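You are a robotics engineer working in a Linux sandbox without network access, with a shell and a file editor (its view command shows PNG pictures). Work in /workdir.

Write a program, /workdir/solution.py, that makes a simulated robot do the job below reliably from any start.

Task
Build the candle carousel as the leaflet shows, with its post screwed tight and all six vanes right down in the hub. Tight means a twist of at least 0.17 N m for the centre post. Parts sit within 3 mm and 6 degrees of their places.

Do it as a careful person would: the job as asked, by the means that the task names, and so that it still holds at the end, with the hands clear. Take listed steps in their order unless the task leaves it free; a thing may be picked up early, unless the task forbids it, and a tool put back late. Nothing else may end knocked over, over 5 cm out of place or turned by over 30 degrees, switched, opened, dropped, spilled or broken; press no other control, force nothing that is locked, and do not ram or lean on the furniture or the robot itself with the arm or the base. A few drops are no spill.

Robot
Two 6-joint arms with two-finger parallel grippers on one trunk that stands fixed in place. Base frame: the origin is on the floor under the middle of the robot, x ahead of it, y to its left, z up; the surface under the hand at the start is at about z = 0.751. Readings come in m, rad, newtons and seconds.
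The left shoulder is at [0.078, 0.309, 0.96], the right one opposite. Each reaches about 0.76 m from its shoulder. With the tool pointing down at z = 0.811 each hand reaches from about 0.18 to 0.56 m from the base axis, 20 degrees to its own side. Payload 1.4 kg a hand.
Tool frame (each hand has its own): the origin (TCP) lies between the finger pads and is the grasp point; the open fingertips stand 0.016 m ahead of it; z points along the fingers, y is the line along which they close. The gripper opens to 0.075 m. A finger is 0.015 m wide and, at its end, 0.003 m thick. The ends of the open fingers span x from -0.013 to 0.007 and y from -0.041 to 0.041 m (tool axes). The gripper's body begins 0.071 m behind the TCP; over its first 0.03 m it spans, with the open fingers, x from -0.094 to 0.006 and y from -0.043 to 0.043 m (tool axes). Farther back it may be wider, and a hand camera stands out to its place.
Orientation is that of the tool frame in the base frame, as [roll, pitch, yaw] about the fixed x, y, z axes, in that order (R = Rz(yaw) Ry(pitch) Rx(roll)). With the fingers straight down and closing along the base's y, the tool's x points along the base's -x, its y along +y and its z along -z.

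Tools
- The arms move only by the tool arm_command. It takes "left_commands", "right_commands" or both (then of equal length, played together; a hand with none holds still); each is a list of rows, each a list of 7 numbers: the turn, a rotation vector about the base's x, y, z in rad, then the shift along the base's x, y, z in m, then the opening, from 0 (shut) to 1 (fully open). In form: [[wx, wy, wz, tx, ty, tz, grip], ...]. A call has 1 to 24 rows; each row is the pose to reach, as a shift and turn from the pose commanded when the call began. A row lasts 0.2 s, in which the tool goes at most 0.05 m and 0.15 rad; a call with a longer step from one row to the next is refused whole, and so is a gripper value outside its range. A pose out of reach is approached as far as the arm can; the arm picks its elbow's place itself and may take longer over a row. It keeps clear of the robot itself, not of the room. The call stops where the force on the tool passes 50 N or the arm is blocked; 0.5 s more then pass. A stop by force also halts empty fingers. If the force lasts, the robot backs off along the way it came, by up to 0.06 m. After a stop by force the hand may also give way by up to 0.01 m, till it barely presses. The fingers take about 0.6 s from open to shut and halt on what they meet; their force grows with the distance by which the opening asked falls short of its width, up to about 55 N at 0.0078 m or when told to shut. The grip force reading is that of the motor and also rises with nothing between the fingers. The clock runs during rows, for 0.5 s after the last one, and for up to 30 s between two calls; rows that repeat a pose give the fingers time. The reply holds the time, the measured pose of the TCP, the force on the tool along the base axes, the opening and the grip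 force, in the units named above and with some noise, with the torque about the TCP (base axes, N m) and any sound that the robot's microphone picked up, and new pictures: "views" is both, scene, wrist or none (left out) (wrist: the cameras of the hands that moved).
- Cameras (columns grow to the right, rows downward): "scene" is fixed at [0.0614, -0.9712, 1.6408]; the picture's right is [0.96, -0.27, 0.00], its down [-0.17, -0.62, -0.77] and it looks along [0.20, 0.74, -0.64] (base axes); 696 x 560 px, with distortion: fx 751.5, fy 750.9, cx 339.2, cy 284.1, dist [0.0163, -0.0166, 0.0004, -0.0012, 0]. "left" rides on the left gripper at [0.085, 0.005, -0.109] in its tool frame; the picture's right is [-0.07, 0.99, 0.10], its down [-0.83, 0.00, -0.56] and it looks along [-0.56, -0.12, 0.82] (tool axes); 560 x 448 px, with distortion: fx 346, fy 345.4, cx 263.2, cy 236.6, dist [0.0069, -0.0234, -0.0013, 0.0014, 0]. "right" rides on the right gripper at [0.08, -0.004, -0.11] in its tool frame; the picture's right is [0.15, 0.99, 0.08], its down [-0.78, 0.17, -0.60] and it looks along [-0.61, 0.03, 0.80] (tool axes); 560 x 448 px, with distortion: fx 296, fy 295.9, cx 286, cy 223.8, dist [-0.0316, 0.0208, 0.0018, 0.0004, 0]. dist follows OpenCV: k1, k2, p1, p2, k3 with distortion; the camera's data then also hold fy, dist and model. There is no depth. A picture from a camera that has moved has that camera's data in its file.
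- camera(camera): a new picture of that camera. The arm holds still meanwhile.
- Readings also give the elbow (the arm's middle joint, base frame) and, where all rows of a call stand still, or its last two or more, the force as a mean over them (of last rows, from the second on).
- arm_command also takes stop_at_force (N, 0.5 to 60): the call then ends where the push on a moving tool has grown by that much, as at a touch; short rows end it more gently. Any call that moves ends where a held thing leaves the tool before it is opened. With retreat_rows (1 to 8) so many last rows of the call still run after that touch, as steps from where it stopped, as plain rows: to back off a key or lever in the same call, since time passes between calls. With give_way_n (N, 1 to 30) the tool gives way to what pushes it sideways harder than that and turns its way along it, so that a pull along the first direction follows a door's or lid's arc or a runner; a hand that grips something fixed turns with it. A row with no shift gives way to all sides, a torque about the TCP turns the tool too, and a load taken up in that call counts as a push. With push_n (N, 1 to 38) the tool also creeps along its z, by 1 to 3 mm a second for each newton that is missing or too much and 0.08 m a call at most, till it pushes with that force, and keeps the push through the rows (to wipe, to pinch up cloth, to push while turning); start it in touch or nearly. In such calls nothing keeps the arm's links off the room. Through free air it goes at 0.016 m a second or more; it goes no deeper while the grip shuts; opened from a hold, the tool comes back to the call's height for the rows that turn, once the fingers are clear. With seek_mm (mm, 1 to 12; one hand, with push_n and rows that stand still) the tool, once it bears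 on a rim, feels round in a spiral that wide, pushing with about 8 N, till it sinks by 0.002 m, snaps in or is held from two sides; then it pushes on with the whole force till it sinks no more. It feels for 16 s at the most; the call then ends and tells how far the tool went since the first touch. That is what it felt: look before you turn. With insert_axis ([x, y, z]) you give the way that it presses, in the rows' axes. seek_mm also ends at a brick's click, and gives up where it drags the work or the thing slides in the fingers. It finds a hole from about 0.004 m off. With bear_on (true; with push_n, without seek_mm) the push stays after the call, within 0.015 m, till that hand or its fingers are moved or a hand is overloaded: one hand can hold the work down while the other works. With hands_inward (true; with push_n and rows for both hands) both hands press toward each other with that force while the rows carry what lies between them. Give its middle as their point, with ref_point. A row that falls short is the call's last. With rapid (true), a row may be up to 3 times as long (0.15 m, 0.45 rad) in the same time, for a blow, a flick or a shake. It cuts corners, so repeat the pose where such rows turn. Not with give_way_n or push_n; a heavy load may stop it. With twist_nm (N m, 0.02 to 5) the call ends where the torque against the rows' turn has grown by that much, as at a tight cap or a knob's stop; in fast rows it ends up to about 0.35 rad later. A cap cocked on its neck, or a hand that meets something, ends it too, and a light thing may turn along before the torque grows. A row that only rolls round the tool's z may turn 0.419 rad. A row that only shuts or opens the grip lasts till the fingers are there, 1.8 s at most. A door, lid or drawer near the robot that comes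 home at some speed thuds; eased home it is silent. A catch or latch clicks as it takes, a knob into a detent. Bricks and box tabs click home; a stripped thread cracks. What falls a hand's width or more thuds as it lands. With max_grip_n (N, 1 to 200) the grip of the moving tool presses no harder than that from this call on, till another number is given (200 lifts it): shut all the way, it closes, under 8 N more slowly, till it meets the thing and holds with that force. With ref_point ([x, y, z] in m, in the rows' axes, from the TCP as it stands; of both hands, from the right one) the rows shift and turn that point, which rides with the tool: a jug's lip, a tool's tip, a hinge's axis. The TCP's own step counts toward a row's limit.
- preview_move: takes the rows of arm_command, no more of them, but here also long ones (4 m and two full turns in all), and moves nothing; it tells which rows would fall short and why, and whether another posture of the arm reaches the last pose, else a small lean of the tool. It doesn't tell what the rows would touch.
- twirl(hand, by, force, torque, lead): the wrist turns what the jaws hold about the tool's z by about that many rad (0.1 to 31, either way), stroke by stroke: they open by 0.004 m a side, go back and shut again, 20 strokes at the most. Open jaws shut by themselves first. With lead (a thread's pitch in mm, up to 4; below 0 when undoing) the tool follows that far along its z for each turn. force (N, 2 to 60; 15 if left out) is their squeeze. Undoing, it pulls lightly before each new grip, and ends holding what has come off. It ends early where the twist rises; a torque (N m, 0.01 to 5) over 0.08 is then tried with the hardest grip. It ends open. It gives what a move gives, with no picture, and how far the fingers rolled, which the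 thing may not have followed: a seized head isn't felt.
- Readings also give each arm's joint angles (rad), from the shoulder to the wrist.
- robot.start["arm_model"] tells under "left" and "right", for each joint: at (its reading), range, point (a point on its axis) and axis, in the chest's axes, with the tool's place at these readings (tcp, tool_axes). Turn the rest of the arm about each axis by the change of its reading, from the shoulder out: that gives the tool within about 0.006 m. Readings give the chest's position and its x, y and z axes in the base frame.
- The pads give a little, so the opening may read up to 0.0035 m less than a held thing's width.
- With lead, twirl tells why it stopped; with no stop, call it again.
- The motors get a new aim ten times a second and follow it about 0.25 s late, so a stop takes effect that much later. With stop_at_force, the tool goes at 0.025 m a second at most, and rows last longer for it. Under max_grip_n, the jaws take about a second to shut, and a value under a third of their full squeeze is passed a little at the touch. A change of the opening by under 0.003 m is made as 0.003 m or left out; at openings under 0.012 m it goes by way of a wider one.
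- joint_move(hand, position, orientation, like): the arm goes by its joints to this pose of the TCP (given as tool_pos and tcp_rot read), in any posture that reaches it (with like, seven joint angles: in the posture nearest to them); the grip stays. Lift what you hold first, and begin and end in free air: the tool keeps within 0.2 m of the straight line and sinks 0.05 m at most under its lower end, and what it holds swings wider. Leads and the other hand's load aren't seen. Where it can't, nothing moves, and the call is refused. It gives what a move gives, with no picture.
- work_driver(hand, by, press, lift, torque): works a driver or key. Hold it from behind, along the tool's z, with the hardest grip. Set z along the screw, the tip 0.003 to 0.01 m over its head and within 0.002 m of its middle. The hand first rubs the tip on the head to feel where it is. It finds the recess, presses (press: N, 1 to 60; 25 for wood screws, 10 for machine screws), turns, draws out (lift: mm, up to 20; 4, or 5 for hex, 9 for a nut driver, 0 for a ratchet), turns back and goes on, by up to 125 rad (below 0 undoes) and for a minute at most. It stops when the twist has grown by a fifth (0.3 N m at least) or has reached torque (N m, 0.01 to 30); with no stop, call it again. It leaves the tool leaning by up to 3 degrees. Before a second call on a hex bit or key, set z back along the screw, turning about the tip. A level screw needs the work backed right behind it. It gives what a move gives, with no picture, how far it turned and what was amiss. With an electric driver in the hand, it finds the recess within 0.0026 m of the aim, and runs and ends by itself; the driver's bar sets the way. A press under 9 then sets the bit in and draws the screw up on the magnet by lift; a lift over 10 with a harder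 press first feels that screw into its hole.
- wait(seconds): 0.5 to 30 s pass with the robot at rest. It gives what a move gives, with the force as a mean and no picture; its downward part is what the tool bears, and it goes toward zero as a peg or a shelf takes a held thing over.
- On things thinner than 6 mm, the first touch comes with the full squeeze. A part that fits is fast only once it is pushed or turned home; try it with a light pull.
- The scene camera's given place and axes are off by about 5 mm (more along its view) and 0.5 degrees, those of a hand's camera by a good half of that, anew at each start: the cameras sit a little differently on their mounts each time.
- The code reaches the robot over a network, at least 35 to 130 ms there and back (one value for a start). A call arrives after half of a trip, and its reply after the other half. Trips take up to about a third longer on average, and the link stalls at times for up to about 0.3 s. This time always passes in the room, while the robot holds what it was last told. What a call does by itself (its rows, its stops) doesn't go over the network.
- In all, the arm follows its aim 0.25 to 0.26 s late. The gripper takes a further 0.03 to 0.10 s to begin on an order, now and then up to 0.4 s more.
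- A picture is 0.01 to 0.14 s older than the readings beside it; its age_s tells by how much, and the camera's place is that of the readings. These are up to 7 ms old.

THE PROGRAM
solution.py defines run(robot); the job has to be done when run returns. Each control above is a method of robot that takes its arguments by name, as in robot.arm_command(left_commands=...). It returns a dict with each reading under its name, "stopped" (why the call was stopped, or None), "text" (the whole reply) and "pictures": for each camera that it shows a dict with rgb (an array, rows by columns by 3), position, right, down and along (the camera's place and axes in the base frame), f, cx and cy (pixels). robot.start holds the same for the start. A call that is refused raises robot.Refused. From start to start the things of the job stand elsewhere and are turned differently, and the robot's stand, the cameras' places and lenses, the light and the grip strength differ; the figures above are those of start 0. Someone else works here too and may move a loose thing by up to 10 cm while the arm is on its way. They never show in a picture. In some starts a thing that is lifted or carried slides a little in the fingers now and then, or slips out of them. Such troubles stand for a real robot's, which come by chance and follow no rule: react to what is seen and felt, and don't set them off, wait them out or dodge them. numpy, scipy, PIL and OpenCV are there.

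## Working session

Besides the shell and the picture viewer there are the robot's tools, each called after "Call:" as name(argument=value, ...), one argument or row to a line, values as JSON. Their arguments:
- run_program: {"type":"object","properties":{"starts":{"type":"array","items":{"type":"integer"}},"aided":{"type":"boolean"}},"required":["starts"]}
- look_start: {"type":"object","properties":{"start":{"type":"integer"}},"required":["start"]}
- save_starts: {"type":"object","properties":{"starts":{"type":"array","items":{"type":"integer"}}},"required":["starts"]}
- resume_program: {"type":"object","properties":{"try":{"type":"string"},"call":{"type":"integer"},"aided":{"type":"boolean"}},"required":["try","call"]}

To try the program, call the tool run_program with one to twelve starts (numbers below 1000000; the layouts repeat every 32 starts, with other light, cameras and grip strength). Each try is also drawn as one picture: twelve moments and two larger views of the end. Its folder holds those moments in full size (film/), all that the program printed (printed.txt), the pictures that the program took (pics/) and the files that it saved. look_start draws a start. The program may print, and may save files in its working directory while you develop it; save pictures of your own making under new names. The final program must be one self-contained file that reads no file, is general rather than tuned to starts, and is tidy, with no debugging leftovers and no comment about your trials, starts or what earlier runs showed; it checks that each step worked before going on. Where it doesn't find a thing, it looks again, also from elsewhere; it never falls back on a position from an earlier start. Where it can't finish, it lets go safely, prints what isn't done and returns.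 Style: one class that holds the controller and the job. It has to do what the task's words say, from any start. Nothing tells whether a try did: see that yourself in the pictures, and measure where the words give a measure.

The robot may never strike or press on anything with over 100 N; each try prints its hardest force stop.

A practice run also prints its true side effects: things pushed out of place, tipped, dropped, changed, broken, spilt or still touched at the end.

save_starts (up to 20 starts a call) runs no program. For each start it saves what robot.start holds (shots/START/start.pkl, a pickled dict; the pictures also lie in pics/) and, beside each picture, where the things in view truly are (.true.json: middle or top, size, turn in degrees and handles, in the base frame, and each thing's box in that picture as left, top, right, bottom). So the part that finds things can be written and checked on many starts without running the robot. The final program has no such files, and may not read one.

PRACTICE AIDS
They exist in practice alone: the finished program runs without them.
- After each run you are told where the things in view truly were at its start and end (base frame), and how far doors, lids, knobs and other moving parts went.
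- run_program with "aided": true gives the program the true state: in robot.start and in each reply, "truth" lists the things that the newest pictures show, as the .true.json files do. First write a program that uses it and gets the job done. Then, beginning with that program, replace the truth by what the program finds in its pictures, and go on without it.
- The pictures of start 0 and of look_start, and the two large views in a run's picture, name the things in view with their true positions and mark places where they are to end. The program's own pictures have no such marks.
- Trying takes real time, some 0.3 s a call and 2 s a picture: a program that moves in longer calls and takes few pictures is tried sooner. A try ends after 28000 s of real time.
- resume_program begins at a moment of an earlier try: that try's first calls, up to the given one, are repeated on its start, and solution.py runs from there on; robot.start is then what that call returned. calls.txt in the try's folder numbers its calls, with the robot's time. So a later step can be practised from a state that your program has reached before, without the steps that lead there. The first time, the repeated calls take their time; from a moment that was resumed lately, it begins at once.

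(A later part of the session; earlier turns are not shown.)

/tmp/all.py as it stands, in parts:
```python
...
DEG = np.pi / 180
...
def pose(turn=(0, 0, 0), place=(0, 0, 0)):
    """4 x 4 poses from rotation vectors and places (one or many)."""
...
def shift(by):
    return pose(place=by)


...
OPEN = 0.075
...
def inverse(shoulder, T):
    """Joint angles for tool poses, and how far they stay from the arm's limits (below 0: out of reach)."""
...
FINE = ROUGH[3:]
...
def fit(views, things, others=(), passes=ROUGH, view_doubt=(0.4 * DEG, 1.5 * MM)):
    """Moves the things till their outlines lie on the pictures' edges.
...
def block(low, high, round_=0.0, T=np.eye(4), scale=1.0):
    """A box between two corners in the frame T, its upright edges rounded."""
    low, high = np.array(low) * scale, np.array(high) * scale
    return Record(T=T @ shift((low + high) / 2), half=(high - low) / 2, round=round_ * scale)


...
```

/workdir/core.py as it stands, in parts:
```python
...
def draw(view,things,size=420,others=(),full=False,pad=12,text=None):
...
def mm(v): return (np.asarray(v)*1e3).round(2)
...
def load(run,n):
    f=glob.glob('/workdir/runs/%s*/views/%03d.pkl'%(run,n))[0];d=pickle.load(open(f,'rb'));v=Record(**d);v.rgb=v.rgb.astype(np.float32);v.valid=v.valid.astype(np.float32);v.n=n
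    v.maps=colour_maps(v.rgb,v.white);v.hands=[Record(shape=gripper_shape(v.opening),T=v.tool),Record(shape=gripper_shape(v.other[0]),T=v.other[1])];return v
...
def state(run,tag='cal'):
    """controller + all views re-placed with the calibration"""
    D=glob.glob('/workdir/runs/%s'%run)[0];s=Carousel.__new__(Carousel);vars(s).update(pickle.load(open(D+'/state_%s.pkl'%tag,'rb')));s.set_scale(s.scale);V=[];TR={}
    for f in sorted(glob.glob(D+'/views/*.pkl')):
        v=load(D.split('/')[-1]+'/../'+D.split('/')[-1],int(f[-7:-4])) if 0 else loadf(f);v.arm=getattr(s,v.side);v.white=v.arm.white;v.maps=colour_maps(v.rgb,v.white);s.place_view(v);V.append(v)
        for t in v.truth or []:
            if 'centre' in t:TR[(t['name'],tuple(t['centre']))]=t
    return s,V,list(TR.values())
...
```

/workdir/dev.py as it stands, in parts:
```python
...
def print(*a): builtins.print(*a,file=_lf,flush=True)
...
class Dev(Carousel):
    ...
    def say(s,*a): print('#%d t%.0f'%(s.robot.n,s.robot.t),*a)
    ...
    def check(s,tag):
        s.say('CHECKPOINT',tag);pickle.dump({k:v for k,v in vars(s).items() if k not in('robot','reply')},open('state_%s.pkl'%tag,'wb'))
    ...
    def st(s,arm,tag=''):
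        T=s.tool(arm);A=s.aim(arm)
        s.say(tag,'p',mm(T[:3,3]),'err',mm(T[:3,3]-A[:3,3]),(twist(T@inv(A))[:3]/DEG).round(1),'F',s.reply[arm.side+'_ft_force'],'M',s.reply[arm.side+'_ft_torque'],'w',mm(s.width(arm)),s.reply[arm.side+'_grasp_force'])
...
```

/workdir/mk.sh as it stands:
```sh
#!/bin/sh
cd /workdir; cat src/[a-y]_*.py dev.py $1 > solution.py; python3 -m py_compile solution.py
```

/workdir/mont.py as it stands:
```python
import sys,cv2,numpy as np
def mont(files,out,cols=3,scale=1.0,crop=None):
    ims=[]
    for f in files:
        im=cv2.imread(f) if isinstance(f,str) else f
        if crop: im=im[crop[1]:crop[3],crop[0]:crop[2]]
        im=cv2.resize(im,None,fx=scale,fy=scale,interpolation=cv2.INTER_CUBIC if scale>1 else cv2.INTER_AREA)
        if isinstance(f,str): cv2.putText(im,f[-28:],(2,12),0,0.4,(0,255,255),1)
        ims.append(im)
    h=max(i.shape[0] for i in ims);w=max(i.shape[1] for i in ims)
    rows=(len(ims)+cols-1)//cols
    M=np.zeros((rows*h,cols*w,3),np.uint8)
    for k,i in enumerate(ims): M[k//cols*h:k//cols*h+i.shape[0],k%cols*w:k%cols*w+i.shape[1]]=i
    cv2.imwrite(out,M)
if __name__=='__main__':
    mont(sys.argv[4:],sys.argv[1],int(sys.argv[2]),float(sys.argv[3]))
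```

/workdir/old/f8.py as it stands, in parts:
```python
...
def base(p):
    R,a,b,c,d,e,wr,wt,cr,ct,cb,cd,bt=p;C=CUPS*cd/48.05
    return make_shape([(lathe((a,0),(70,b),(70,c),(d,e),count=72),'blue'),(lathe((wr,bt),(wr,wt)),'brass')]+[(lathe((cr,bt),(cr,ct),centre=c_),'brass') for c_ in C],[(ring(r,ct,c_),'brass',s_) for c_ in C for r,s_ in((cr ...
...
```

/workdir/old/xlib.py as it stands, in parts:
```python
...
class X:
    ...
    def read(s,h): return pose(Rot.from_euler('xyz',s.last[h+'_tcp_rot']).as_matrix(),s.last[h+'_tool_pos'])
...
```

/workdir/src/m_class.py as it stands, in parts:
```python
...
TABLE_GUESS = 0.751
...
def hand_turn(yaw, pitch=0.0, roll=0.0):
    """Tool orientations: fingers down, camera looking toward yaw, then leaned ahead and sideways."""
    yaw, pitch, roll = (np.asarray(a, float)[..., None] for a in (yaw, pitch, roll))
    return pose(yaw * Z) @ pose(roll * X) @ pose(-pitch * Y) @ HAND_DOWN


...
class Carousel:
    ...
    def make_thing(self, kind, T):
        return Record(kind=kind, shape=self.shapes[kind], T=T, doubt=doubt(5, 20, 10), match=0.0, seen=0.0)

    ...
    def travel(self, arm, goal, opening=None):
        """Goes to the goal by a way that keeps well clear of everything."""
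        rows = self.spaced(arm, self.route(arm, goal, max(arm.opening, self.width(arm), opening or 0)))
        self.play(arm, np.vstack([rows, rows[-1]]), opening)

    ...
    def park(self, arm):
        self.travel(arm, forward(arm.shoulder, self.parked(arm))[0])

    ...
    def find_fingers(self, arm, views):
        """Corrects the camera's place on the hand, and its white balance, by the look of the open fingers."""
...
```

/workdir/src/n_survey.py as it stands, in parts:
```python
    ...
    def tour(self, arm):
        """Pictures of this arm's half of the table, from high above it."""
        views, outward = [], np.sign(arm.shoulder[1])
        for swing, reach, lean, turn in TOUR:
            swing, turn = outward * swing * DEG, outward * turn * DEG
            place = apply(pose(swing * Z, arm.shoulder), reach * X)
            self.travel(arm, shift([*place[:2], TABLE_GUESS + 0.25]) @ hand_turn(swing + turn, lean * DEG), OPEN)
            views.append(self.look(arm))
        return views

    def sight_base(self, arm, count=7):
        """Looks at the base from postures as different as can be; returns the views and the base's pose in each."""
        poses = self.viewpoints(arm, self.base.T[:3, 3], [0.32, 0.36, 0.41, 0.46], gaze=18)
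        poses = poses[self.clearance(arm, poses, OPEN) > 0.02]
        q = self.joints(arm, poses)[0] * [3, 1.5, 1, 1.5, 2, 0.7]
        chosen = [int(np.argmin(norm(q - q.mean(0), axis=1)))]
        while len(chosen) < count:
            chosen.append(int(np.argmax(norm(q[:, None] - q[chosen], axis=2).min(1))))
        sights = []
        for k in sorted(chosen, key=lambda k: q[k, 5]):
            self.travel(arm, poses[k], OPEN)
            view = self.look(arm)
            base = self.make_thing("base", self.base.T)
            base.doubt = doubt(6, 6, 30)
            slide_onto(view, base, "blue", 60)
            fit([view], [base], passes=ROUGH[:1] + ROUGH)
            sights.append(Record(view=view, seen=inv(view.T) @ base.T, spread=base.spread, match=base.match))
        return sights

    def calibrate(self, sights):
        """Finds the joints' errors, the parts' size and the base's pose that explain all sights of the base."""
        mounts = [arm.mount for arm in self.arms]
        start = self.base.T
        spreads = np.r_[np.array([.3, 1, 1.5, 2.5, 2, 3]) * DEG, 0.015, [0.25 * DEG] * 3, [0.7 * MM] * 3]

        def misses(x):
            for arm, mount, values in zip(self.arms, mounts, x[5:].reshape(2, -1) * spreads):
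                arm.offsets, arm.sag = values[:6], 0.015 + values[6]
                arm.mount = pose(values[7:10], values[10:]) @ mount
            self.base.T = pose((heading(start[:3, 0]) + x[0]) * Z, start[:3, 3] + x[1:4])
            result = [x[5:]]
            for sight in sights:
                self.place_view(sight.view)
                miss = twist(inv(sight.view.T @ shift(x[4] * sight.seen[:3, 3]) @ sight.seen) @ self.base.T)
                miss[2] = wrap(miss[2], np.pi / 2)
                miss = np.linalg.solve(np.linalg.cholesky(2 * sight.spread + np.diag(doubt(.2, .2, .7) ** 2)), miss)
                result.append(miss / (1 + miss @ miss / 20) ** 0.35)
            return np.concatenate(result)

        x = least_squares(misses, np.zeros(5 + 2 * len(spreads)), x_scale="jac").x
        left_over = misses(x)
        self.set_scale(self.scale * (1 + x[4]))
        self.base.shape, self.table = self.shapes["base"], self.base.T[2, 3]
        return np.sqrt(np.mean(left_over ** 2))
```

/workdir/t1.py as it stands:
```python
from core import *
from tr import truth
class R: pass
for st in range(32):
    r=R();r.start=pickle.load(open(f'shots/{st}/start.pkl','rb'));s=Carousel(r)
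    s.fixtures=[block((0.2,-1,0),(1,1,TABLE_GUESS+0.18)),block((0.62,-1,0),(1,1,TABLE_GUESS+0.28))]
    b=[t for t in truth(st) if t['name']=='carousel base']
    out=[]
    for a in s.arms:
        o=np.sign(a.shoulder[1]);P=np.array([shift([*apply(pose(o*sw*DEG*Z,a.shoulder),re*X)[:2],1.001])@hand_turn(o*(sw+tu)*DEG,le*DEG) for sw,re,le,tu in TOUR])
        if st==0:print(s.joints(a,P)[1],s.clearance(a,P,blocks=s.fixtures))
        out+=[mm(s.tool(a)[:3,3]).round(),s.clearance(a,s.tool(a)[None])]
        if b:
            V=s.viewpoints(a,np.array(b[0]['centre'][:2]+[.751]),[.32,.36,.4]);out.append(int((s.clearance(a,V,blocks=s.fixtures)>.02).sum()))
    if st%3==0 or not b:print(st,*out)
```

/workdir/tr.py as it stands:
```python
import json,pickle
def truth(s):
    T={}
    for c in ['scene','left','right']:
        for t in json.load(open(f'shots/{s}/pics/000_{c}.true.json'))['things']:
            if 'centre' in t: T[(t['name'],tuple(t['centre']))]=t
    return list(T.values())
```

View /workdir/v/a.png

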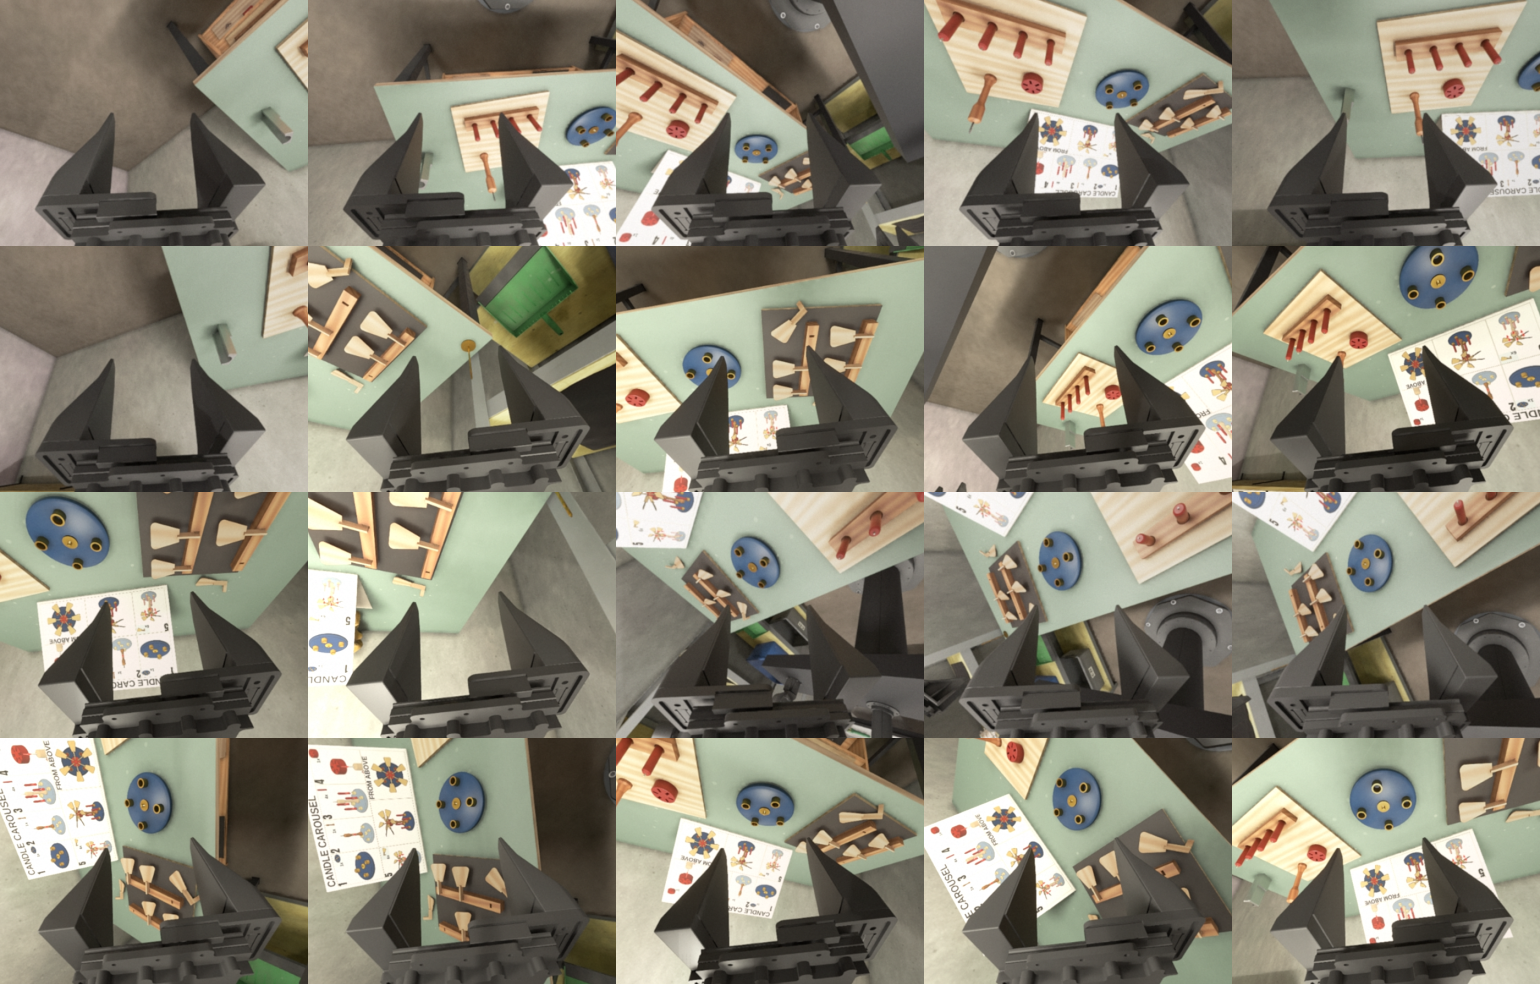

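```bash
cd /workdir && python3 - <<'E'
m=open('src/m_class.py').read()
i=m.index('TOUR =');j=m.index('\n',i)
m=m[:i]+'TOUR = ((22, 0.31, 5, 0), (-28, 0.32, 8, 0), (-25, 0.44, 12, 0), (-12, 0.45, 15, 80), (3, 0.42, 8, 0), (15, 0.45, 15, -70))'+m[j:]
open('src/m_class.py','w').write(m)
n=open('src/n_survey.py').read()
n=n.replace('''            self.travel(arm, shift([*place[:2], TABLE_GUESS + 0.25]) @ hand_turn(swing + turn, lean * DEG), OPEN)
''','''            place[2] = TABLE_GUESS + 0.25
            self.travel(arm, shift(place) @ hand_turn(swing, lean * DEG) @ pose(turn * Z), OPEN)
''').replace('def sight_base(self, arm, count=7):','def sight_base(self, arm, count, ranges):').replace('[0.32, 0.36, 0.41, 0.46], gaze','ranges, gaze').replace('[.3, 1, 1.5,','[1, 1, 1.5,')
open('src/n_survey.py','w').write(n)
t=open('t1.py').read().replace('hand_turn(o*(sw+tu)*DEG,le*DEG)','hand_turn(o*sw*DEG,le*DEG)@pose(o*tu*DEG*Z)').replace('range(32)','range(1)');open('t1.py','w').write(t)
E
python3 t1.py
cat > x1.py <<'E'
def run(robot):
    s=Dev(robot);R,L=s.right,s.left
    s.fixtures=[block((0.2,-1,0),(1,1,TABLE_GUESS+0.18)),block((0.62,-1,0),(1,1,TABLE_GUESS+0.28))]
    sights=[];TR={}
    s.park(L)
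    for a in (R,L):
        V=s.tour(a);s.find_fingers(a,V)
        for v in V:TR.update({(t['name'],tuple(t['centre'])):t for t in v.truth if 'centre' in t})
        b=[t for t in TR.values() if t['name']=='carousel base'][0]
        s.base=s.make_thing('base',pose(b['yaw']*DEG*Z,b['centre'][:2]+[0.751]));s.things=[s.base]
        sights+=s.sight_base(a,5,[.32,.36,.41,.46]);s.park(a);s.st(a)
    def cal(tag):
        s.check('raw'+tag);pickle.dump([(x.view.n,x.seen,x.spread,x.match) for x in sights],open('sights%s.pkl'%tag,'wb'))
        r=s.calibrate([x for x in sights if x.match>.45]);s.say('cal',min(x.match for x in sights).round(2),round(r,2),round(s.scale*1e3,3),round(b['size'][0]/.14,3),mm(s.base.T[:3,3]-(b['centre'][:2]+b['foot_top_z'][:1])),*[(a.offsets/DEG).round(1) for a in s.arms])
    cal('1')
    s.fixtures=[block(-np.array(t['size'])/2-.005,np.array(t['size'])/2+.005,T=pose(t['yaw']*DEG*Z,t['centre'])) for t in TR.values() if t['centre'][0]>.2 and t is not b]
    sights=[]
    for a in (R,L):sights+=s.sight_base(a,7,[.2,.24,.28,.33]);s.park(a)
    cal('2');s.check('cal')
E
./mk.sh x1.py
```

```text
[ 0.182  0.233  0.051  0.286 -0.002  0.259] [0.04 0.04 0.04 0.04 0.04 0.04]
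[ 0.182  0.233  0.051  0.286 -0.002  0.259] [0.04 0.04 0.04 0.04 0.04 0.04]
0 [ 281.  439. 1000.] [0.04] 52 [ 296. -153. 1020.] [0.04] 58
```

```bash
cd /workdir && sed -i 's/(-25, 0.44, 12, 0)/(-25, 0.43, 16, 0)/; s/(3, 0.42, 8, 0)/(3, 0.41, 13, 0)/' src/m_class.py && python3 t1.py && ./mk.sh x1.py
```

```text
[0.182 0.233 0.239 0.286 0.203 0.259] [0.04 0.04 0.04 0.04 0.04 0.04]
[0.182 0.233 0.239 0.286 0.203 0.259] [0.04 0.04 0.04 0.04 0.04 0.04]
0 [ 281.  439. 1000.] [0.04] 52 [ 296. -153. 1020.] [0.04] 58
```

Call:
run_program(
  starts=[4,7,8,13,18,23,24,31],
  aided=true,
)

```text
start 4: the program ran to its end; ended at 142 s after 79 calls; force stops 0; side effects: none; picture: runs/022_start4/film.png
truly, at the start (base frame, m): carousel base middle [0.441, 0.127, 0.759], turned -36.0 degrees; thin red candle middle [0.399, -0.064, 0.798], turned 121.0 degrees; thin red candle middle [0.4, -0.115, 0.798], turned 119.0 degrees; thin red candle middle [0.401, -0.167, 0.798], turned -18.0 degrees; thin red candle middle [0.402, -0.218, 0.798], turned 158.0 degrees; vane hub middle [0.509, -0.053, 0.766], turned 14.0 degrees; wooden vane middle [0.313, 0.484, 0.754], turned -16.0 degrees; wooden vane middle [0.424, 0.505, 0.775], turned -82.0 degrees; wooden vane middle [0.51, 0.517, 0.775], turned -82.0 degrees; wooden vane middle [0.299, 0.319, 0.759], turned 139.0 degrees; wooden vane middle [0.46, 0.345, 0.759], turned -98.0 degrees; wooden vane middle [0.561, 0.388, 0.76], turned -105.0 degrees; centre post middle [0.573, -0.178, 0.834], turned 128.0 degrees; vane board middle [0.434, 0.437, 0.758], turned -82.0 degrees; carousel post board middle [0.488, -0.14, 0.756], turned -89.0 degrees; carousel leaflet middle [0.725, 0.186, 0.874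], turned -84.0 degrees
truly, at the end (base frame, m): carousel base middle [0.441, 0.127, 0.759], turned -36.0 degrees; thin red candle middle [0.399, -0.064, 0.798], turned 121.0 degrees; thin red candle middle [0.4, -0.115, 0.798], turned 119.0 degrees; thin red candle middle [0.401, -0.167, 0.798], turned -18.0 degrees; thin red candle middle [0.402, -0.218, 0.798], turned 158.0 degrees; vane hub middle [0.509, -0.053, 0.766], turned 14.0 degrees; wooden vane middle [0.313, 0.484, 0.754], turned -16.0 degrees; wooden vane middle [0.424, 0.505, 0.775], turned -82.0 degrees; wooden vane middle [0.51, 0.517, 0.775], turned -82.0 degrees; wooden vane middle [0.299, 0.319, 0.759], turned 139.0 degrees; wooden vane middle [0.46, 0.345, 0.759], turned -98.0 degrees; wooden vane middle [0.561, 0.388, 0.76], turned -105.0 degrees; centre post middle [0.573, -0.178, 0.834], turned 128.0 degrees; carousel post board middle [0.488, -0.14, 0.756], turned -89.0 degrees

start 7: the program ran to its end; ended at 127 s after 80 calls; force stops 0; side effects: none; picture: runs/022_start7/film.png
truly, at the start (base frame, m): carousel base middle [0.396, 0.047, 0.766], turned 124.0 degrees; thin red candle middle [0.356, -0.223, 0.805], turned -74.0 degrees; thin red candle middle [0.36, -0.273, 0.805], turned 36.0 degrees; thin red candle middle [0.365, -0.324, 0.805], turned 35.0 degrees; thin red candle middle [0.369, -0.374, 0.805], turned 154.0 degrees; vane hub middle [0.469, -0.224, 0.773], turned -112.0 degrees; wooden vane middle [0.344, 0.373, 0.761], turned 11.0 degrees; wooden vane middle [0.477, 0.346, 0.772], turned -168.0 degrees; wooden vane middle [0.565, 0.372, 0.781], turned -95.0 degrees; wooden vane middle [0.382, 0.258, 0.781], turned -95.0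 degrees; wooden vane middle [0.468, 0.25, 0.781], turned -95.0 degrees; wooden vane middle [0.591, 0.236, 0.767], turned -113.0 degrees; centre post middle [0.532, -0.305, 0.84], turned -178.0 degrees; carousel post board middle [0.448, -0.291, 0.763], turned -85.0 degrees; vane board middle [0.473, 0.312, 0.765], turned -95.0 degrees; carousel leaflet middle [0.724, -0.003, 0.881], turned -92.0 degrees
truly, at the end (base frame, m): carousel base middle [0.396, 0.047, 0.766], turned 124.0 degrees; thin red candle middle [0.36, -0.273, 0.805], turned 36.0 degrees; thin red candle middle [0.365, -0.324, 0.805], turned 35.0 degrees; thin red candle middle [0.369, -0.374, 0.805], turned 154.0 degrees; vane hub middle [0.469, -0.224, 0.773], turned -112.0 degrees; wooden vane middle [0.344, 0.373, 0.761], turned 11.0 degrees; wooden vane middle [0.477, 0.346, 0.772], turned -168.0 degrees; wooden vane middle [0.565, 0.372, 0.781], turned -95.0 degrees; wooden vane middle [0.382, 0.258, 0.781], turned -95.0 degrees; wooden vane middle [0.468, 0.25, 0.781], turned -95.0 degrees; wooden vane middle [0.591, 0.236, 0.767], turned -113.0 degrees; centre post middle [0.532, -0.305, 0.84], turned -178.0 degrees; vane board middle [0.473, 0.312, 0.765], turned -95.0 degrees; wick pin middle [0.78, 0.351, 0.812], turned 138.0 degrees; carousel post board middle [0.448, -0.291, 0.763], turned -85.0 degrees; carousel leaflet middle [0.724, -0.003, 0.881], turned -92.0 degrees

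start 8: the program ran to its end; ended at 137 s after 79 calls; force stops 0; side effects: none; picture: runs/022_start8/film.png
truly, at the start (base frame, m): carousel base middle [0.54, 0.143, 0.764], turned 39.0 degrees; thin red candle middle [0.483, -0.094, 0.803], turned -152.0 degrees; thin red candle middle [0.493, -0.143, 0.803], turned -52.0 degrees; thin red candle middle [0.503, -0.193, 0.803], turned 65.0 degrees; thin red candle middle [0.513, -0.243, 0.803], turned 18.0 degrees; vane hub middle [0.613, -0.098, 0.771], turned 145.0 degrees; wooden vane middle [0.449, 0.488, 0.779], turned -92.0 degrees; wooden vane middle [0.535, 0.485, 0.779], turned -92.0 degrees; wooden vane middle [0.724, 0.485, 0.758], turned -100.0 degrees; wooden vane middle [0.418, 0.351, 0.759], turned -40.0 degrees; wooden vane middle [0.53, 0.355, 0.779], turned -92.0 degrees; wooden vane middle [0.617, 0.352, 0.779], turned -92.0 degrees; centre post middle [0.656, -0.195, 0.838], turned -166.0 degrees; vane board middle [0.532, 0.418, 0.763], turned -92.0 degrees; mould half middle [0.681, -0.418, 0.8], turned 117.0 degrees; carousel post board middle [0.583, -0.151, 0.761], turned -79.0 degrees
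truly, at the end (base frame, m): carousel base middle [0.621, 0.14, 0.764], turned 37.0 degrees; thin red candle middle [0.483, -0.094, 0.803], turned -152.0 degrees; thin red candle middle [0.493, -0.143, 0.803], turned -52.0 degrees; thin red candle middle [0.503, -0.193, 0.803], turned 65.0 degrees; thin red candle middle [0.513, -0.243, 0.803], turned 18.0 degrees; vane hub middle [0.613, -0.098, 0.771], turned 145.0 degrees; wooden vane middle [0.449, 0.488, 0.779], turned -92.0 degrees; wooden vane middle [0.535, 0.485, 0.779], turned -92.0 degrees; wooden vane middle [0.724, 0.485, 0.758], turned -100.0 degrees; wooden vane middle [0.418, 0.351, 0.759], turned -40.0 degrees; wooden vane middle [0.53, 0.355, 0.779], turned -92.0 degrees; wooden vane middle [0.617, 0.352, 0.779], turned -92.0 degrees; centre post middle [0.656, -0.195, 0.838], turned -166.0 degrees; vane board middle [0.532, 0.418, 0.763], turned -92.0 degrees; mould half middle [0.681, -0.418, 0.8], turned 117.0 degrees

start 13: the program ran to its end; ended at 142 s after 80 calls; force stops 0; side effects: none; picture: runs/022_start13/film.png
truly, at the start (base frame, m): carousel base middle [0.409, 0.075, 0.776], turned 2.0 degrees; thin red candle middle [0.389, -0.119, 0.812], turned 16.0 degrees; thin red candle middle [0.385, -0.166, 0.812], turned 20.0 degrees; thin red candle middle [0.38, -0.213, 0.812], turned -112.0 degrees; thin red candle middle [0.375, -0.26, 0.812], turned -51.0 degrees; vane hub middle [0.523, -0.139, 0.783], turned 178.0 degrees; wooden vane middle [0.379, 0.459, 0.79], turned -96.0 degrees; wooden vane middle [0.459, 0.451, 0.79], turned -96.0 degrees; wooden vane middle [0.603, 0.442, 0.776], turned -42.0 degrees; wooden vane middle [0.31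, 0.303, 0.771], turned -7.0 degrees; wooden vane middle [0.436, 0.264, 0.771], turned 72.0 degrees; wooden vane middle [0.527, 0.322, 0.79], turned -96.0 degrees; centre post middle [0.52, -0.255, 0.845], turned 83.0 degrees; vane board middle [0.453, 0.388, 0.775], turned -96.0 degrees; carousel post board middle [0.462, -0.198, 0.774], turned -96.0 degrees; mould half middle [0.649, -0.431, 0.806], turned -30.0 degrees
truly, at the end (base frame, m): carousel base middle [0.409, 0.075, 0.776], turned 2.0 degrees; thin red candle middle [0.389, -0.119, 0.812], turned 16.0 degrees; thin red candle middle [0.385, -0.166, 0.812], turned 20.0 degrees; thin red candle middle [0.38, -0.213, 0.812], turned -112.0 degrees; thin red candle middle [0.375, -0.26, 0.812], turned -51.0 degrees; vane hub middle [0.523, -0.139, 0.783], turned 178.0 degrees; wooden vane middle [0.379, 0.459, 0.79], turned -96.0 degrees; wooden vane middle [0.459, 0.451, 0.79], turned -96.0 degrees; wooden vane middle [0.603, 0.442, 0.776], turned -42.0 degrees; wooden vane middle [0.31, 0.303, 0.771], turned -7.0 degrees; wooden vane middle [0.436, 0.264, 0.771], turned 72.0 degrees; wooden vane middle [0.527, 0.322, 0.79], turned -96.0 degrees; centre post middle [0.52, -0.255, 0.845], turned 83.0 degrees; vane board middle [0.453, 0.388, 0.775], turned -96.0 degrees; carousel post board middle [0.462, -0.198, 0.774], turned -96.0 degrees; mould half middle [0.649, -0.431, 0.806], turned -30.0 degrees

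start 18: the program ran to its end; ended at 145 s after 79 calls; force stops 0; side effects: none; picture: runs/022_start18/film.png
truly, at the start (base frame, m): carousel base middle [0.464, 0.076, 0.776], turned -77.0 degrees; thin red candle middle [0.36, -0.139, 0.814], turned 85.0 degrees; thin red candle middle [0.366, -0.188, 0.814], turned 32.0 degrees; thin red candle middle [0.372, -0.236, 0.814], turned 139.0 degrees; thin red candle middle [0.378, -0.285, 0.814], turned -108.0 degrees; vane hub middle [0.482, -0.097, 0.783], turned -151.0 degrees; wooden vane middle [0.394, 0.482, 0.791], turned -102.0 degrees; wooden vane middle [0.466, 0.421, 0.787], turned -164.0 degrees; wooden vane middle [0.557, 0.446, 0.791], turned -102.0 degrees; wooden vane middle [0.367, 0.359, 0.791], turned -102.0 degrees; wooden vane middle [0.432, 0.269, 0.776], turned -111.0 degrees; wooden vane middle [0.53, 0.323, 0.791], turned -102.0 degrees; centre post middle [0.523, -0.25, 0.848], turned -91.0 degrees; vane board middle [0.462, 0.4, 0.775], turned -102.0 degrees; carousel post board middle [0.452, -0.202, 0.773], turned -83.0 degrees; black bag middle [0.158, 0.921, 0.958], its own corners [[0.023, 0.728, 0.957], [0.286, 0.724, 0.96], [0.292, 1.124, 0.957], [0.029, 1.127, 0.957]], 100% lying open
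truly, at the end (base frame, m): carousel base middle [0.464, 0.076, 0.776], turned -77.0 degrees; thin red candle middle [0.36, -0.139, 0.814], turned 85.0 degrees; thin red candle middle [0.366, -0.188, 0.814], turned 32.0 degrees; thin red candle middle [0.372, -0.236, 0.814], turned 139.0 degrees; thin red candle middle [0.378, -0.285, 0.814], turned -108.0 degrees; vane hub middle [0.482, -0.097, 0.783], turned -151.0 degrees; wooden vane middle [0.394, 0.482, 0.791], turned -102.0 degrees; wooden vane middle [0.466, 0.421, 0.787], turned -164.0 degrees; wooden vane middle [0.557, 0.446, 0.791], turned -102.0 degrees; wooden vane middle [0.367, 0.359, 0.791], turned -102.0 degrees; wooden vane middle [0.432, 0.269, 0.776], turned -111.0 degrees; wooden vane middle [0.53, 0.323, 0.791], turned -102.0 degrees; centre post middle [0.523, -0.25, 0.848], turned -91.0 degrees; vane board middle [0.462, 0.4, 0.775], turned -102.0 degrees; carousel post board middle [0.452, -0.202, 0.773], turned -83.0 degrees

start 23: the program crashed; ended at 75 s after 49 calls; force stops 0; side effects: none; picture: runs/022_start23/film.png
truly, at the start (base frame, m): carousel base middle [0.502, -0.115, 0.772], turned 170.0 degrees; thin red candle middle [0.414, -0.332, 0.812], turned 37.0 degrees; thin red candle middle [0.421, -0.383, 0.812], turned 170.0 degrees; thin red candle middle [0.428, -0.434, 0.812], turned 158.0 degrees; thin red candle middle [0.435, -0.485, 0.812], turned 174.0 degrees; vane hub middle [0.547, -0.349, 0.78], turned 107.0 degrees; wooden vane middle [0.445, 0.241, 0.769], turned 145.0 degrees; wooden vane middle [0.572, 0.246, 0.788], turned -94.0 degrees; wooden vane middle [0.71, 0.232, 0.774], turned 78.0 degrees; wooden vane middle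 [0.475, 0.12, 0.788], turned -94.0 degrees; wooden vane middle [0.542, 0.064, 0.769], turned -118.0 degrees; wooden vane middle [0.65, 0.108, 0.788], turned -94.0 degrees; centre post middle [0.584, -0.414, 0.848], turned -65.0 degrees; mould half middle [0.393, -0.648, 0.805], turned 39.0 degrees; black bag middle [0.32, 0.743, 0.953], its own corners [[0.166, 0.565, 0.953], [0.428, 0.534, 0.956], [0.474, 0.931, 0.953], [0.212, 0.962, 0.953]], 100% lying open; carousel post board middle [0.511, -0.397, 0.77], turned -82.0 degrees
truly, at the end (base frame, m): carousel base middle [0.502, -0.115, 0.772], turned 170.0 degrees; thin red candle middle [0.414, -0.332, 0.812], turned 37.0 degrees; thin red candle middle [0.421, -0.383, 0.812], turned 170.0 degrees; thin red candle middle [0.428, -0.434, 0.812], turned 158.0 degrees; thin red candle middle [0.435, -0.485, 0.812], turned 174.0 degrees; vane hub middle [0.547, -0.349, 0.78], turned 107.0 degrees; wooden vane middle [0.445, 0.241, 0.769], turned 145.0 degrees; wooden vane middle [0.572, 0.246, 0.788], turned -94.0 degrees; wooden vane middle [0.71, 0.232, 0.774], turned 78.0 degrees; wooden vane middle [0.475, 0.12, 0.788], turned -94.0 degrees; wooden vane middle [0.542, 0.064, 0.769], turned -118.0 degrees; wooden vane middle [0.65, 0.108, 0.788], turned -94.0 degrees; centre post middle [0.584, -0.414, 0.848], turned -65.0 degrees; carousel post board middle [0.511, -0.397, 0.77], turned -82.0 degrees; mould half middle [0.393, -0.648, 0.805], turned 39.0 degrees; black bag middle [0.32, 0.743, 0.953], its own corners [[0.166, 0.565, 0.953], [0.428, 0.534, 0.956], [0.474, 0.931, 0.953], [0.212, 0.962, 0.953]], 100% lying open
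Traceback (most recent call last):
  File "solution.py", line 993, in run
    s.fixtures=[block(-np.array(t['size'])/2-.005,np.array(t['size'])/2+.005,T=pose(t['yaw']*DEG*Z,t['centre'])) for t in TR.values() if t['centre'][0]>.2 and t is not b]
                                ~^^^^^^^^
KeyError: 'size'

start 24: the program ran to its end; ended at 138 s after 79 calls; force stops 0; side effects: none; picture: runs/022_start24/film.png
truly, at the start (base frame, m): carousel base middle [0.473, 0.061, 0.764], turned -79.0 degrees; thin red candle middle [0.35, -0.117, 0.802], turned -76.0 degrees; thin red candle middle [0.343, -0.166, 0.802], turned 7.0 degrees; thin red candle middle [0.337, -0.216, 0.802], turned -75.0 degrees; thin red candle middle [0.33, -0.265, 0.802], turned -80.0 degrees; vane hub middle [0.494, -0.07, 0.768], turned 56.0 degrees; wooden vane middle [0.386, 0.424, 0.779], turned -90.0 degrees; wooden vane middle [0.47, 0.424, 0.779], turned -90.0 degrees; wooden vane middle [0.555, 0.424, 0.779], turned -90.0 degrees; wooden vane middle [0.385, 0.297, 0.779], turned -90.0 degrees; wooden vane middle [0.432, 0.242, 0.76], turned -93.0 degrees; wooden vane middle [0.555, 0.296, 0.779], turned -90.0 degrees; centre post middle [0.479, -0.23, 0.837], turned 108.0 degrees; carousel post board middle [0.424, -0.202, 0.761], turned -98.0 degrees; vane board middle [0.47, 0.358, 0.763], turned -90.0 degrees; black bag middle [0.22, 0.936, 0.946], its own corners [[0.068, 0.756, 0.945], [0.329, 0.727, 0.948], [0.374, 1.124, 0.945], [0.112, 1.153, 0.945]], 100% lying open
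truly, at the end (base frame, m): carousel base middle [0.473, 0.061, 0.764], turned -79.0 degrees; thin red candle middle [0.35, -0.117, 0.802], turned -76.0 degrees; thin red candle middle [0.343, -0.166, 0.802], turned 7.0 degrees; thin red candle middle [0.337, -0.216, 0.802], turned -75.0 degrees; thin red candle middle [0.33, -0.265, 0.802], turned -80.0 degrees; vane hub middle [0.494, -0.07, 0.768], turned 56.0 degrees; wooden vane middle [0.386, 0.424, 0.779], turned -90.0 degrees; wooden vane middle [0.47, 0.424, 0.779], turned -90.0 degrees; wooden vane middle [0.555, 0.424, 0.779], turned -90.0 degrees; wooden vane middle [0.385, 0.297, 0.779], turned -90.0 degrees; wooden vane middle [0.432, 0.242, 0.76], turned -93.0 degrees; wooden vane middle [0.555, 0.296, 0.779], turned -90.0 degrees; centre post middle [0.479, -0.23, 0.837], turned 108.0 degrees; mould half middle [0.448, -0.471, 0.8], turned -17.0 degrees; vane board middle [0.47, 0.358, 0.763], turned -90.0 degrees; carousel post board middle [0.424, -0.202, 0.761], turned -98.0 degrees

start 31: the program ran to its end; ended at 136 s after 78 calls; force stops 0; side effects: none; picture: runs/022_start31/film.png
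truly, at the start (base frame, m): carousel base middle [0.44, 0.017, 0.761], turned -168.0 degrees; thin red candle middle [0.315, -0.199, 0.799], turned 135.0 degrees; thin red candle middle [0.317, -0.249, 0.799], turned 66.0 degrees; thin red candle middle [0.318, -0.299, 0.799], turned 25.0 degrees; thin red candle middle [0.32, -0.348, 0.799], turned -65.0 degrees; vane hub middle [0.445, -0.181, 0.768], turned 44.0 degrees; wooden vane middle [0.311, 0.378, 0.756], turned -51.0 degrees; wooden vane middle [0.438, 0.374, 0.776], turned -95.0 degrees; wooden vane middle [0.523, 0.367, 0.776], turned -95.0 degrees; wooden vane middle [0.29, 0.257, 0.756], turned -34.0 degrees; wooden vane middle [0.421, 0.22, 0.767], turned -47.0 degrees; wooden vane middle [0.512, 0.24, 0.776], turned -95.0 degrees; centre post middle [0.475, -0.329, 0.834], turned 176.0 degrees; carousel post board middle [0.402, -0.271, 0.759], turned -88.0 degrees; vane board middle [0.433, 0.308, 0.761], turned -95.0 degrees; carousel leaflet middle [0.681, 0.003, 0.877], turned -93.0 degrees
truly, at the end (base frame, m): carousel base middle [0.44, 0.017, 0.761], turned -168.0 degrees; thin red candle middle [0.315, -0.199, 0.799], turned 135.0 degrees; thin red candle middle [0.317, -0.249, 0.799], turned 66.0 degrees; thin red candle middle [0.318, -0.299, 0.799], turned 25.0 degrees; thin red candle middle [0.32, -0.348, 0.799], turned -65.0 degrees; vane hub middle [0.445, -0.181, 0.768], turned 44.0 degrees; wooden vane middle [0.311, 0.378, 0.756], turned -51.0 degrees; wooden vane middle [0.438, 0.374, 0.776], turned -95.0 degrees; wooden vane middle [0.523, 0.367, 0.776], turned -95.0 degrees; wooden vane middle [0.29, 0.257, 0.756], turned -34.0 degrees; wooden vane middle [0.421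, 0.22, 0.767], turned -47.0 degrees; wooden vane middle [0.512, 0.24, 0.776], turned -95.0 degrees; centre post middle [0.475, -0.329, 0.834], turned 176.0 degrees; carousel post board middle [0.402, -0.271, 0.759], turned -88.0 degrees; vane board middle [0.433, 0.308, 0.761], turned -95.0 degrees
```

```bash
cd /workdir; for d in runs/022*; do echo $d; cut -c1-200 $d/out.txt | grep -v -E "CHECK| err "; done
```

```text
runs/022_start13
#48 t82 cal 0.63 0.94 1.004 1.029 [-4.1 -0.7 -4.5] [ 0.6 -0.2  1.7 -1.3 -1.8  1.1] [ 0.5  0.8 -0.1  0.6 -1.7  2. ]
#80 t142 cal 0.6 0.96 1.007 1.029 [-0.5 -0.7  0.8] [ 0.8  0.1  0.2 -0.2 -1.8  1.1] [ 0.2  0.   0.   0.3 -1.9  2.1]
runs/022_start18
#48 t80 cal 0.77 0.74 1.067 1.071 [ 6.   0.1 -2.6] [ 0.2 -0.3  0.  -1.1  0.4 -0. ] [-0.2 -0.1  0.2 -1.8  0.1 -5.4]
#79 t145 cal 0.64 1.02 1.065 1.071 [ 4.3 -0.3 -1. ] [ 0.  -0.6  0.5 -1.7  0.5 -0. ] [ 0.   0.1  0.  -1.4 -0.1 -5.4]
runs/022_start23
#49 t75 cal 0.75 0.69 1.115 1.121 [ 8.3 -2.   0.3] [-0.9 -0.5 -0.4 -2.4  2.9 -3. ] [-0.7  0.2 -0.5 -0.7  0.9 -1.5]
runs/022_start24
#48 t79 cal 0.69 0.76 1.077 1.086 [ 2.   0.9 -4.2] [-0.7  0.8 -0.4  0.2  1.9  4.4] [ 0.1  0.  -0.1 -1.  -0.6 -1.5]
#79 t138 cal 0.6 1.05 1.075 1.086 [-0.5  1.4 -1.5] [-0.9  0.3  0.2 -0.5  2.   4.4] [ 0.4 -0.2  0.3 -0.9 -0.8 -1.3]
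runs/022_start31
#48 t77 cal 0.67 0.9 1.075 1.079 [  6.7 -10.6  -3.3] [-1.3  0.6 -0.6 -2.9 -0.3  2.9] [-1.4  0.1  0.9 -0.  -0.8 -1.3]
#78 t136 cal 0.62 0.85 1.073 1.079 [  4.6 -10.7  -0.9] [-1.5 -0.3 -0.5 -3.1 -0.1  2.7] [-1.4  0.1  0.4  0.5 -0.8 -1.1]
runs/022_start4
  #42 arm_command left hand out of reach, approached as far as the arm can: row 22 (row 22: the arm would meet the robot's body; short by 0.005 m and 0.017 rad)
#48 t83 cal 0.67 0.88 1.117 1.121 [ 2.8 -6.5 -5.4] [-1.2 -0.7  0.8 -1.8  0.5  2.1] [-1.2  0.1  0.7  1.  -0.3 -1.1]
  #69 arm_command left hand out of reach, approached as far as the arm can: row 3 (row 3: joint 4 at its end (1 is at the shoulder); short by 0.012 m and 0.017 rad)
  #71 arm_command left hand out of reach, approached as far as the arm can: row 14 (row 14: joint 4 at its end (1 is at the shoulder); short by 0.004 m and 0.07 rad)
  #75 arm_command left hand out of reach, approached as far as the arm can: row 9 (row 9: joint 4 at its end (1 is at the shoulder); short by 0.011 m and 0.14 rad)
  #79 arm_command left hand out of reach, approached as far as the arm can: row 22 (row 22: joint 4 at its end (1 is at the shoulder); short by 0.012 m and 0.087 rad)
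#79 t142 cal 0.0 0.71 1.112 1.121 [ 2.5 -7.6  1.5] [-1.3 -0.5  0.5 -2.   0.9  2. ] [-1.4  0.   0.2  1.7 -0.4 -1.2]
runs/022_start7
  #42 arm_command left hand out of reach, approached as far as the arm can: row 21 (row 21: the arm would meet the robot's body; short by 0.007 m and 0.035 rad)
  #46 arm_command left hand out of reach, approached as far as the arm can: row 7 (row 7: joint 4 at its end (1 is at the shoulder); short by 0.003 m and 0.052 rad)
#49 t79 cal 0.71 0.84 1.093 1.1 [ 9.9  0.2 -4.5] [ 1.5  0.   0.5 -2.1 -2.1  0.2] [ 0.4  0.4  0.5 -3.5 -1.  -5. ]
  #66 arm_command left hand out of reach, approached as far as the arm can: row 10 (row 10: joint 6 at its end (1 is at the shoulder); short by 0.031 m and 0.087 rad)
  #70 arm_command left hand out of reach, approached as far as the arm can: row 11 (row 11: joint 4 at its end (1 is at the shoulder); short by 0.013 m and 0.122 rad)
  #72 arm_command left hand out of reach, approached as far as the arm can: row 1 (row 1: joint 4 at its end (1 is at the shoulder); short by 0.022 m and 0.0 rad)
  #74 arm_command left hand out of reach, approached as far as the arm can: row 1 (row 1: joint 4 at its end (1 is at the shoulder); short by 0.013 m and 0.105 rad)
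  #76 arm_command left hand out of reach, approached as far as the arm can: row 1 (row 1: joint 4 at its end (1 is at the shoulder); short by 0.003 m and 0.07 rad)
  #78 arm_command left hand out of reach, approached as far as the arm can: row 1 (row 1: joint 4 at its end (1 is at the shoulder); short by 0.019 m and 0.122 rad)
  #80 arm_command left hand out of reach, approached as far as the arm can: row 1 (row 1: joint 4 at its end (1 is at the shoulder); short by 0.013 m and 0.105 rad)
#80 t126 cal 0.0 1.02 1.088 1.1 [11.2 -4.9  1.1] [-0.  0.  0. -0.  0. -0.] [-0.  -0.6  0.2 -3.1 -1.2 -4.8]
runs/022_start8
#48 t78 cal 0.61 0.97 1.089 1.1 [-1.  -6.6 -5.3] [ 0.1 -0.2  0.8 -1.  -1.4 -1.4] [-1.2  0.3  0.5  1.4  0.5 -2.1]
#79 t137 cal 0.06 2.04 1.079 1.1 [ 51.1 -73.5   0.5] [-6.9 -1.3  1.2 -0.9 -1.4 -1.3] [-8.6  0.2 -0.2  2.6  0.5 -1.9]
```

```bash
cd /workdir && cat > t2.py <<'E'
from core import *
for r,n in(('022_start4',43),('022_start7',43),('021_start4',47)):
    s,V,TR=state(r);v=[v for v in V if v.n==n][0];print(inverse(v.arm.shoulder,v.told)[0],mm(v.told[:3,3]),mm(v.T[:3,3]))
s,V,TR=state('022_start13');S=pickle.load(open('runs/022_start13/sights2.pkl','rb'));ims=[]
for n,seen,sp,m in S[::2][:6]:
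    v=[v for v in V if v.n==n][0];b=s.make_thing('base',v.T@seen);fit([v],[b],passes=FINE);ims.append(draw(v,[b],500,text='%d %.2f'%(n,b.match)))
mont(ims,'v/a.png',3,1)
E
python3 t2.py
```

```text
[-1.426 -0.58   2.325  1.2    0.775 -0.531] [178.16 185.33 985.81] [  62.7   249.29 1014.57]
[-1.593 -0.524  2.396  1.007  0.649 -0.535] [138.63 138.04 950.76] [ 50.79 229.88 997.47]
[-1.434 -0.579  2.322  1.214  0.774 -0.548] [176.4  186.29 985.85] [  60.65  252.82 1014.71]
```

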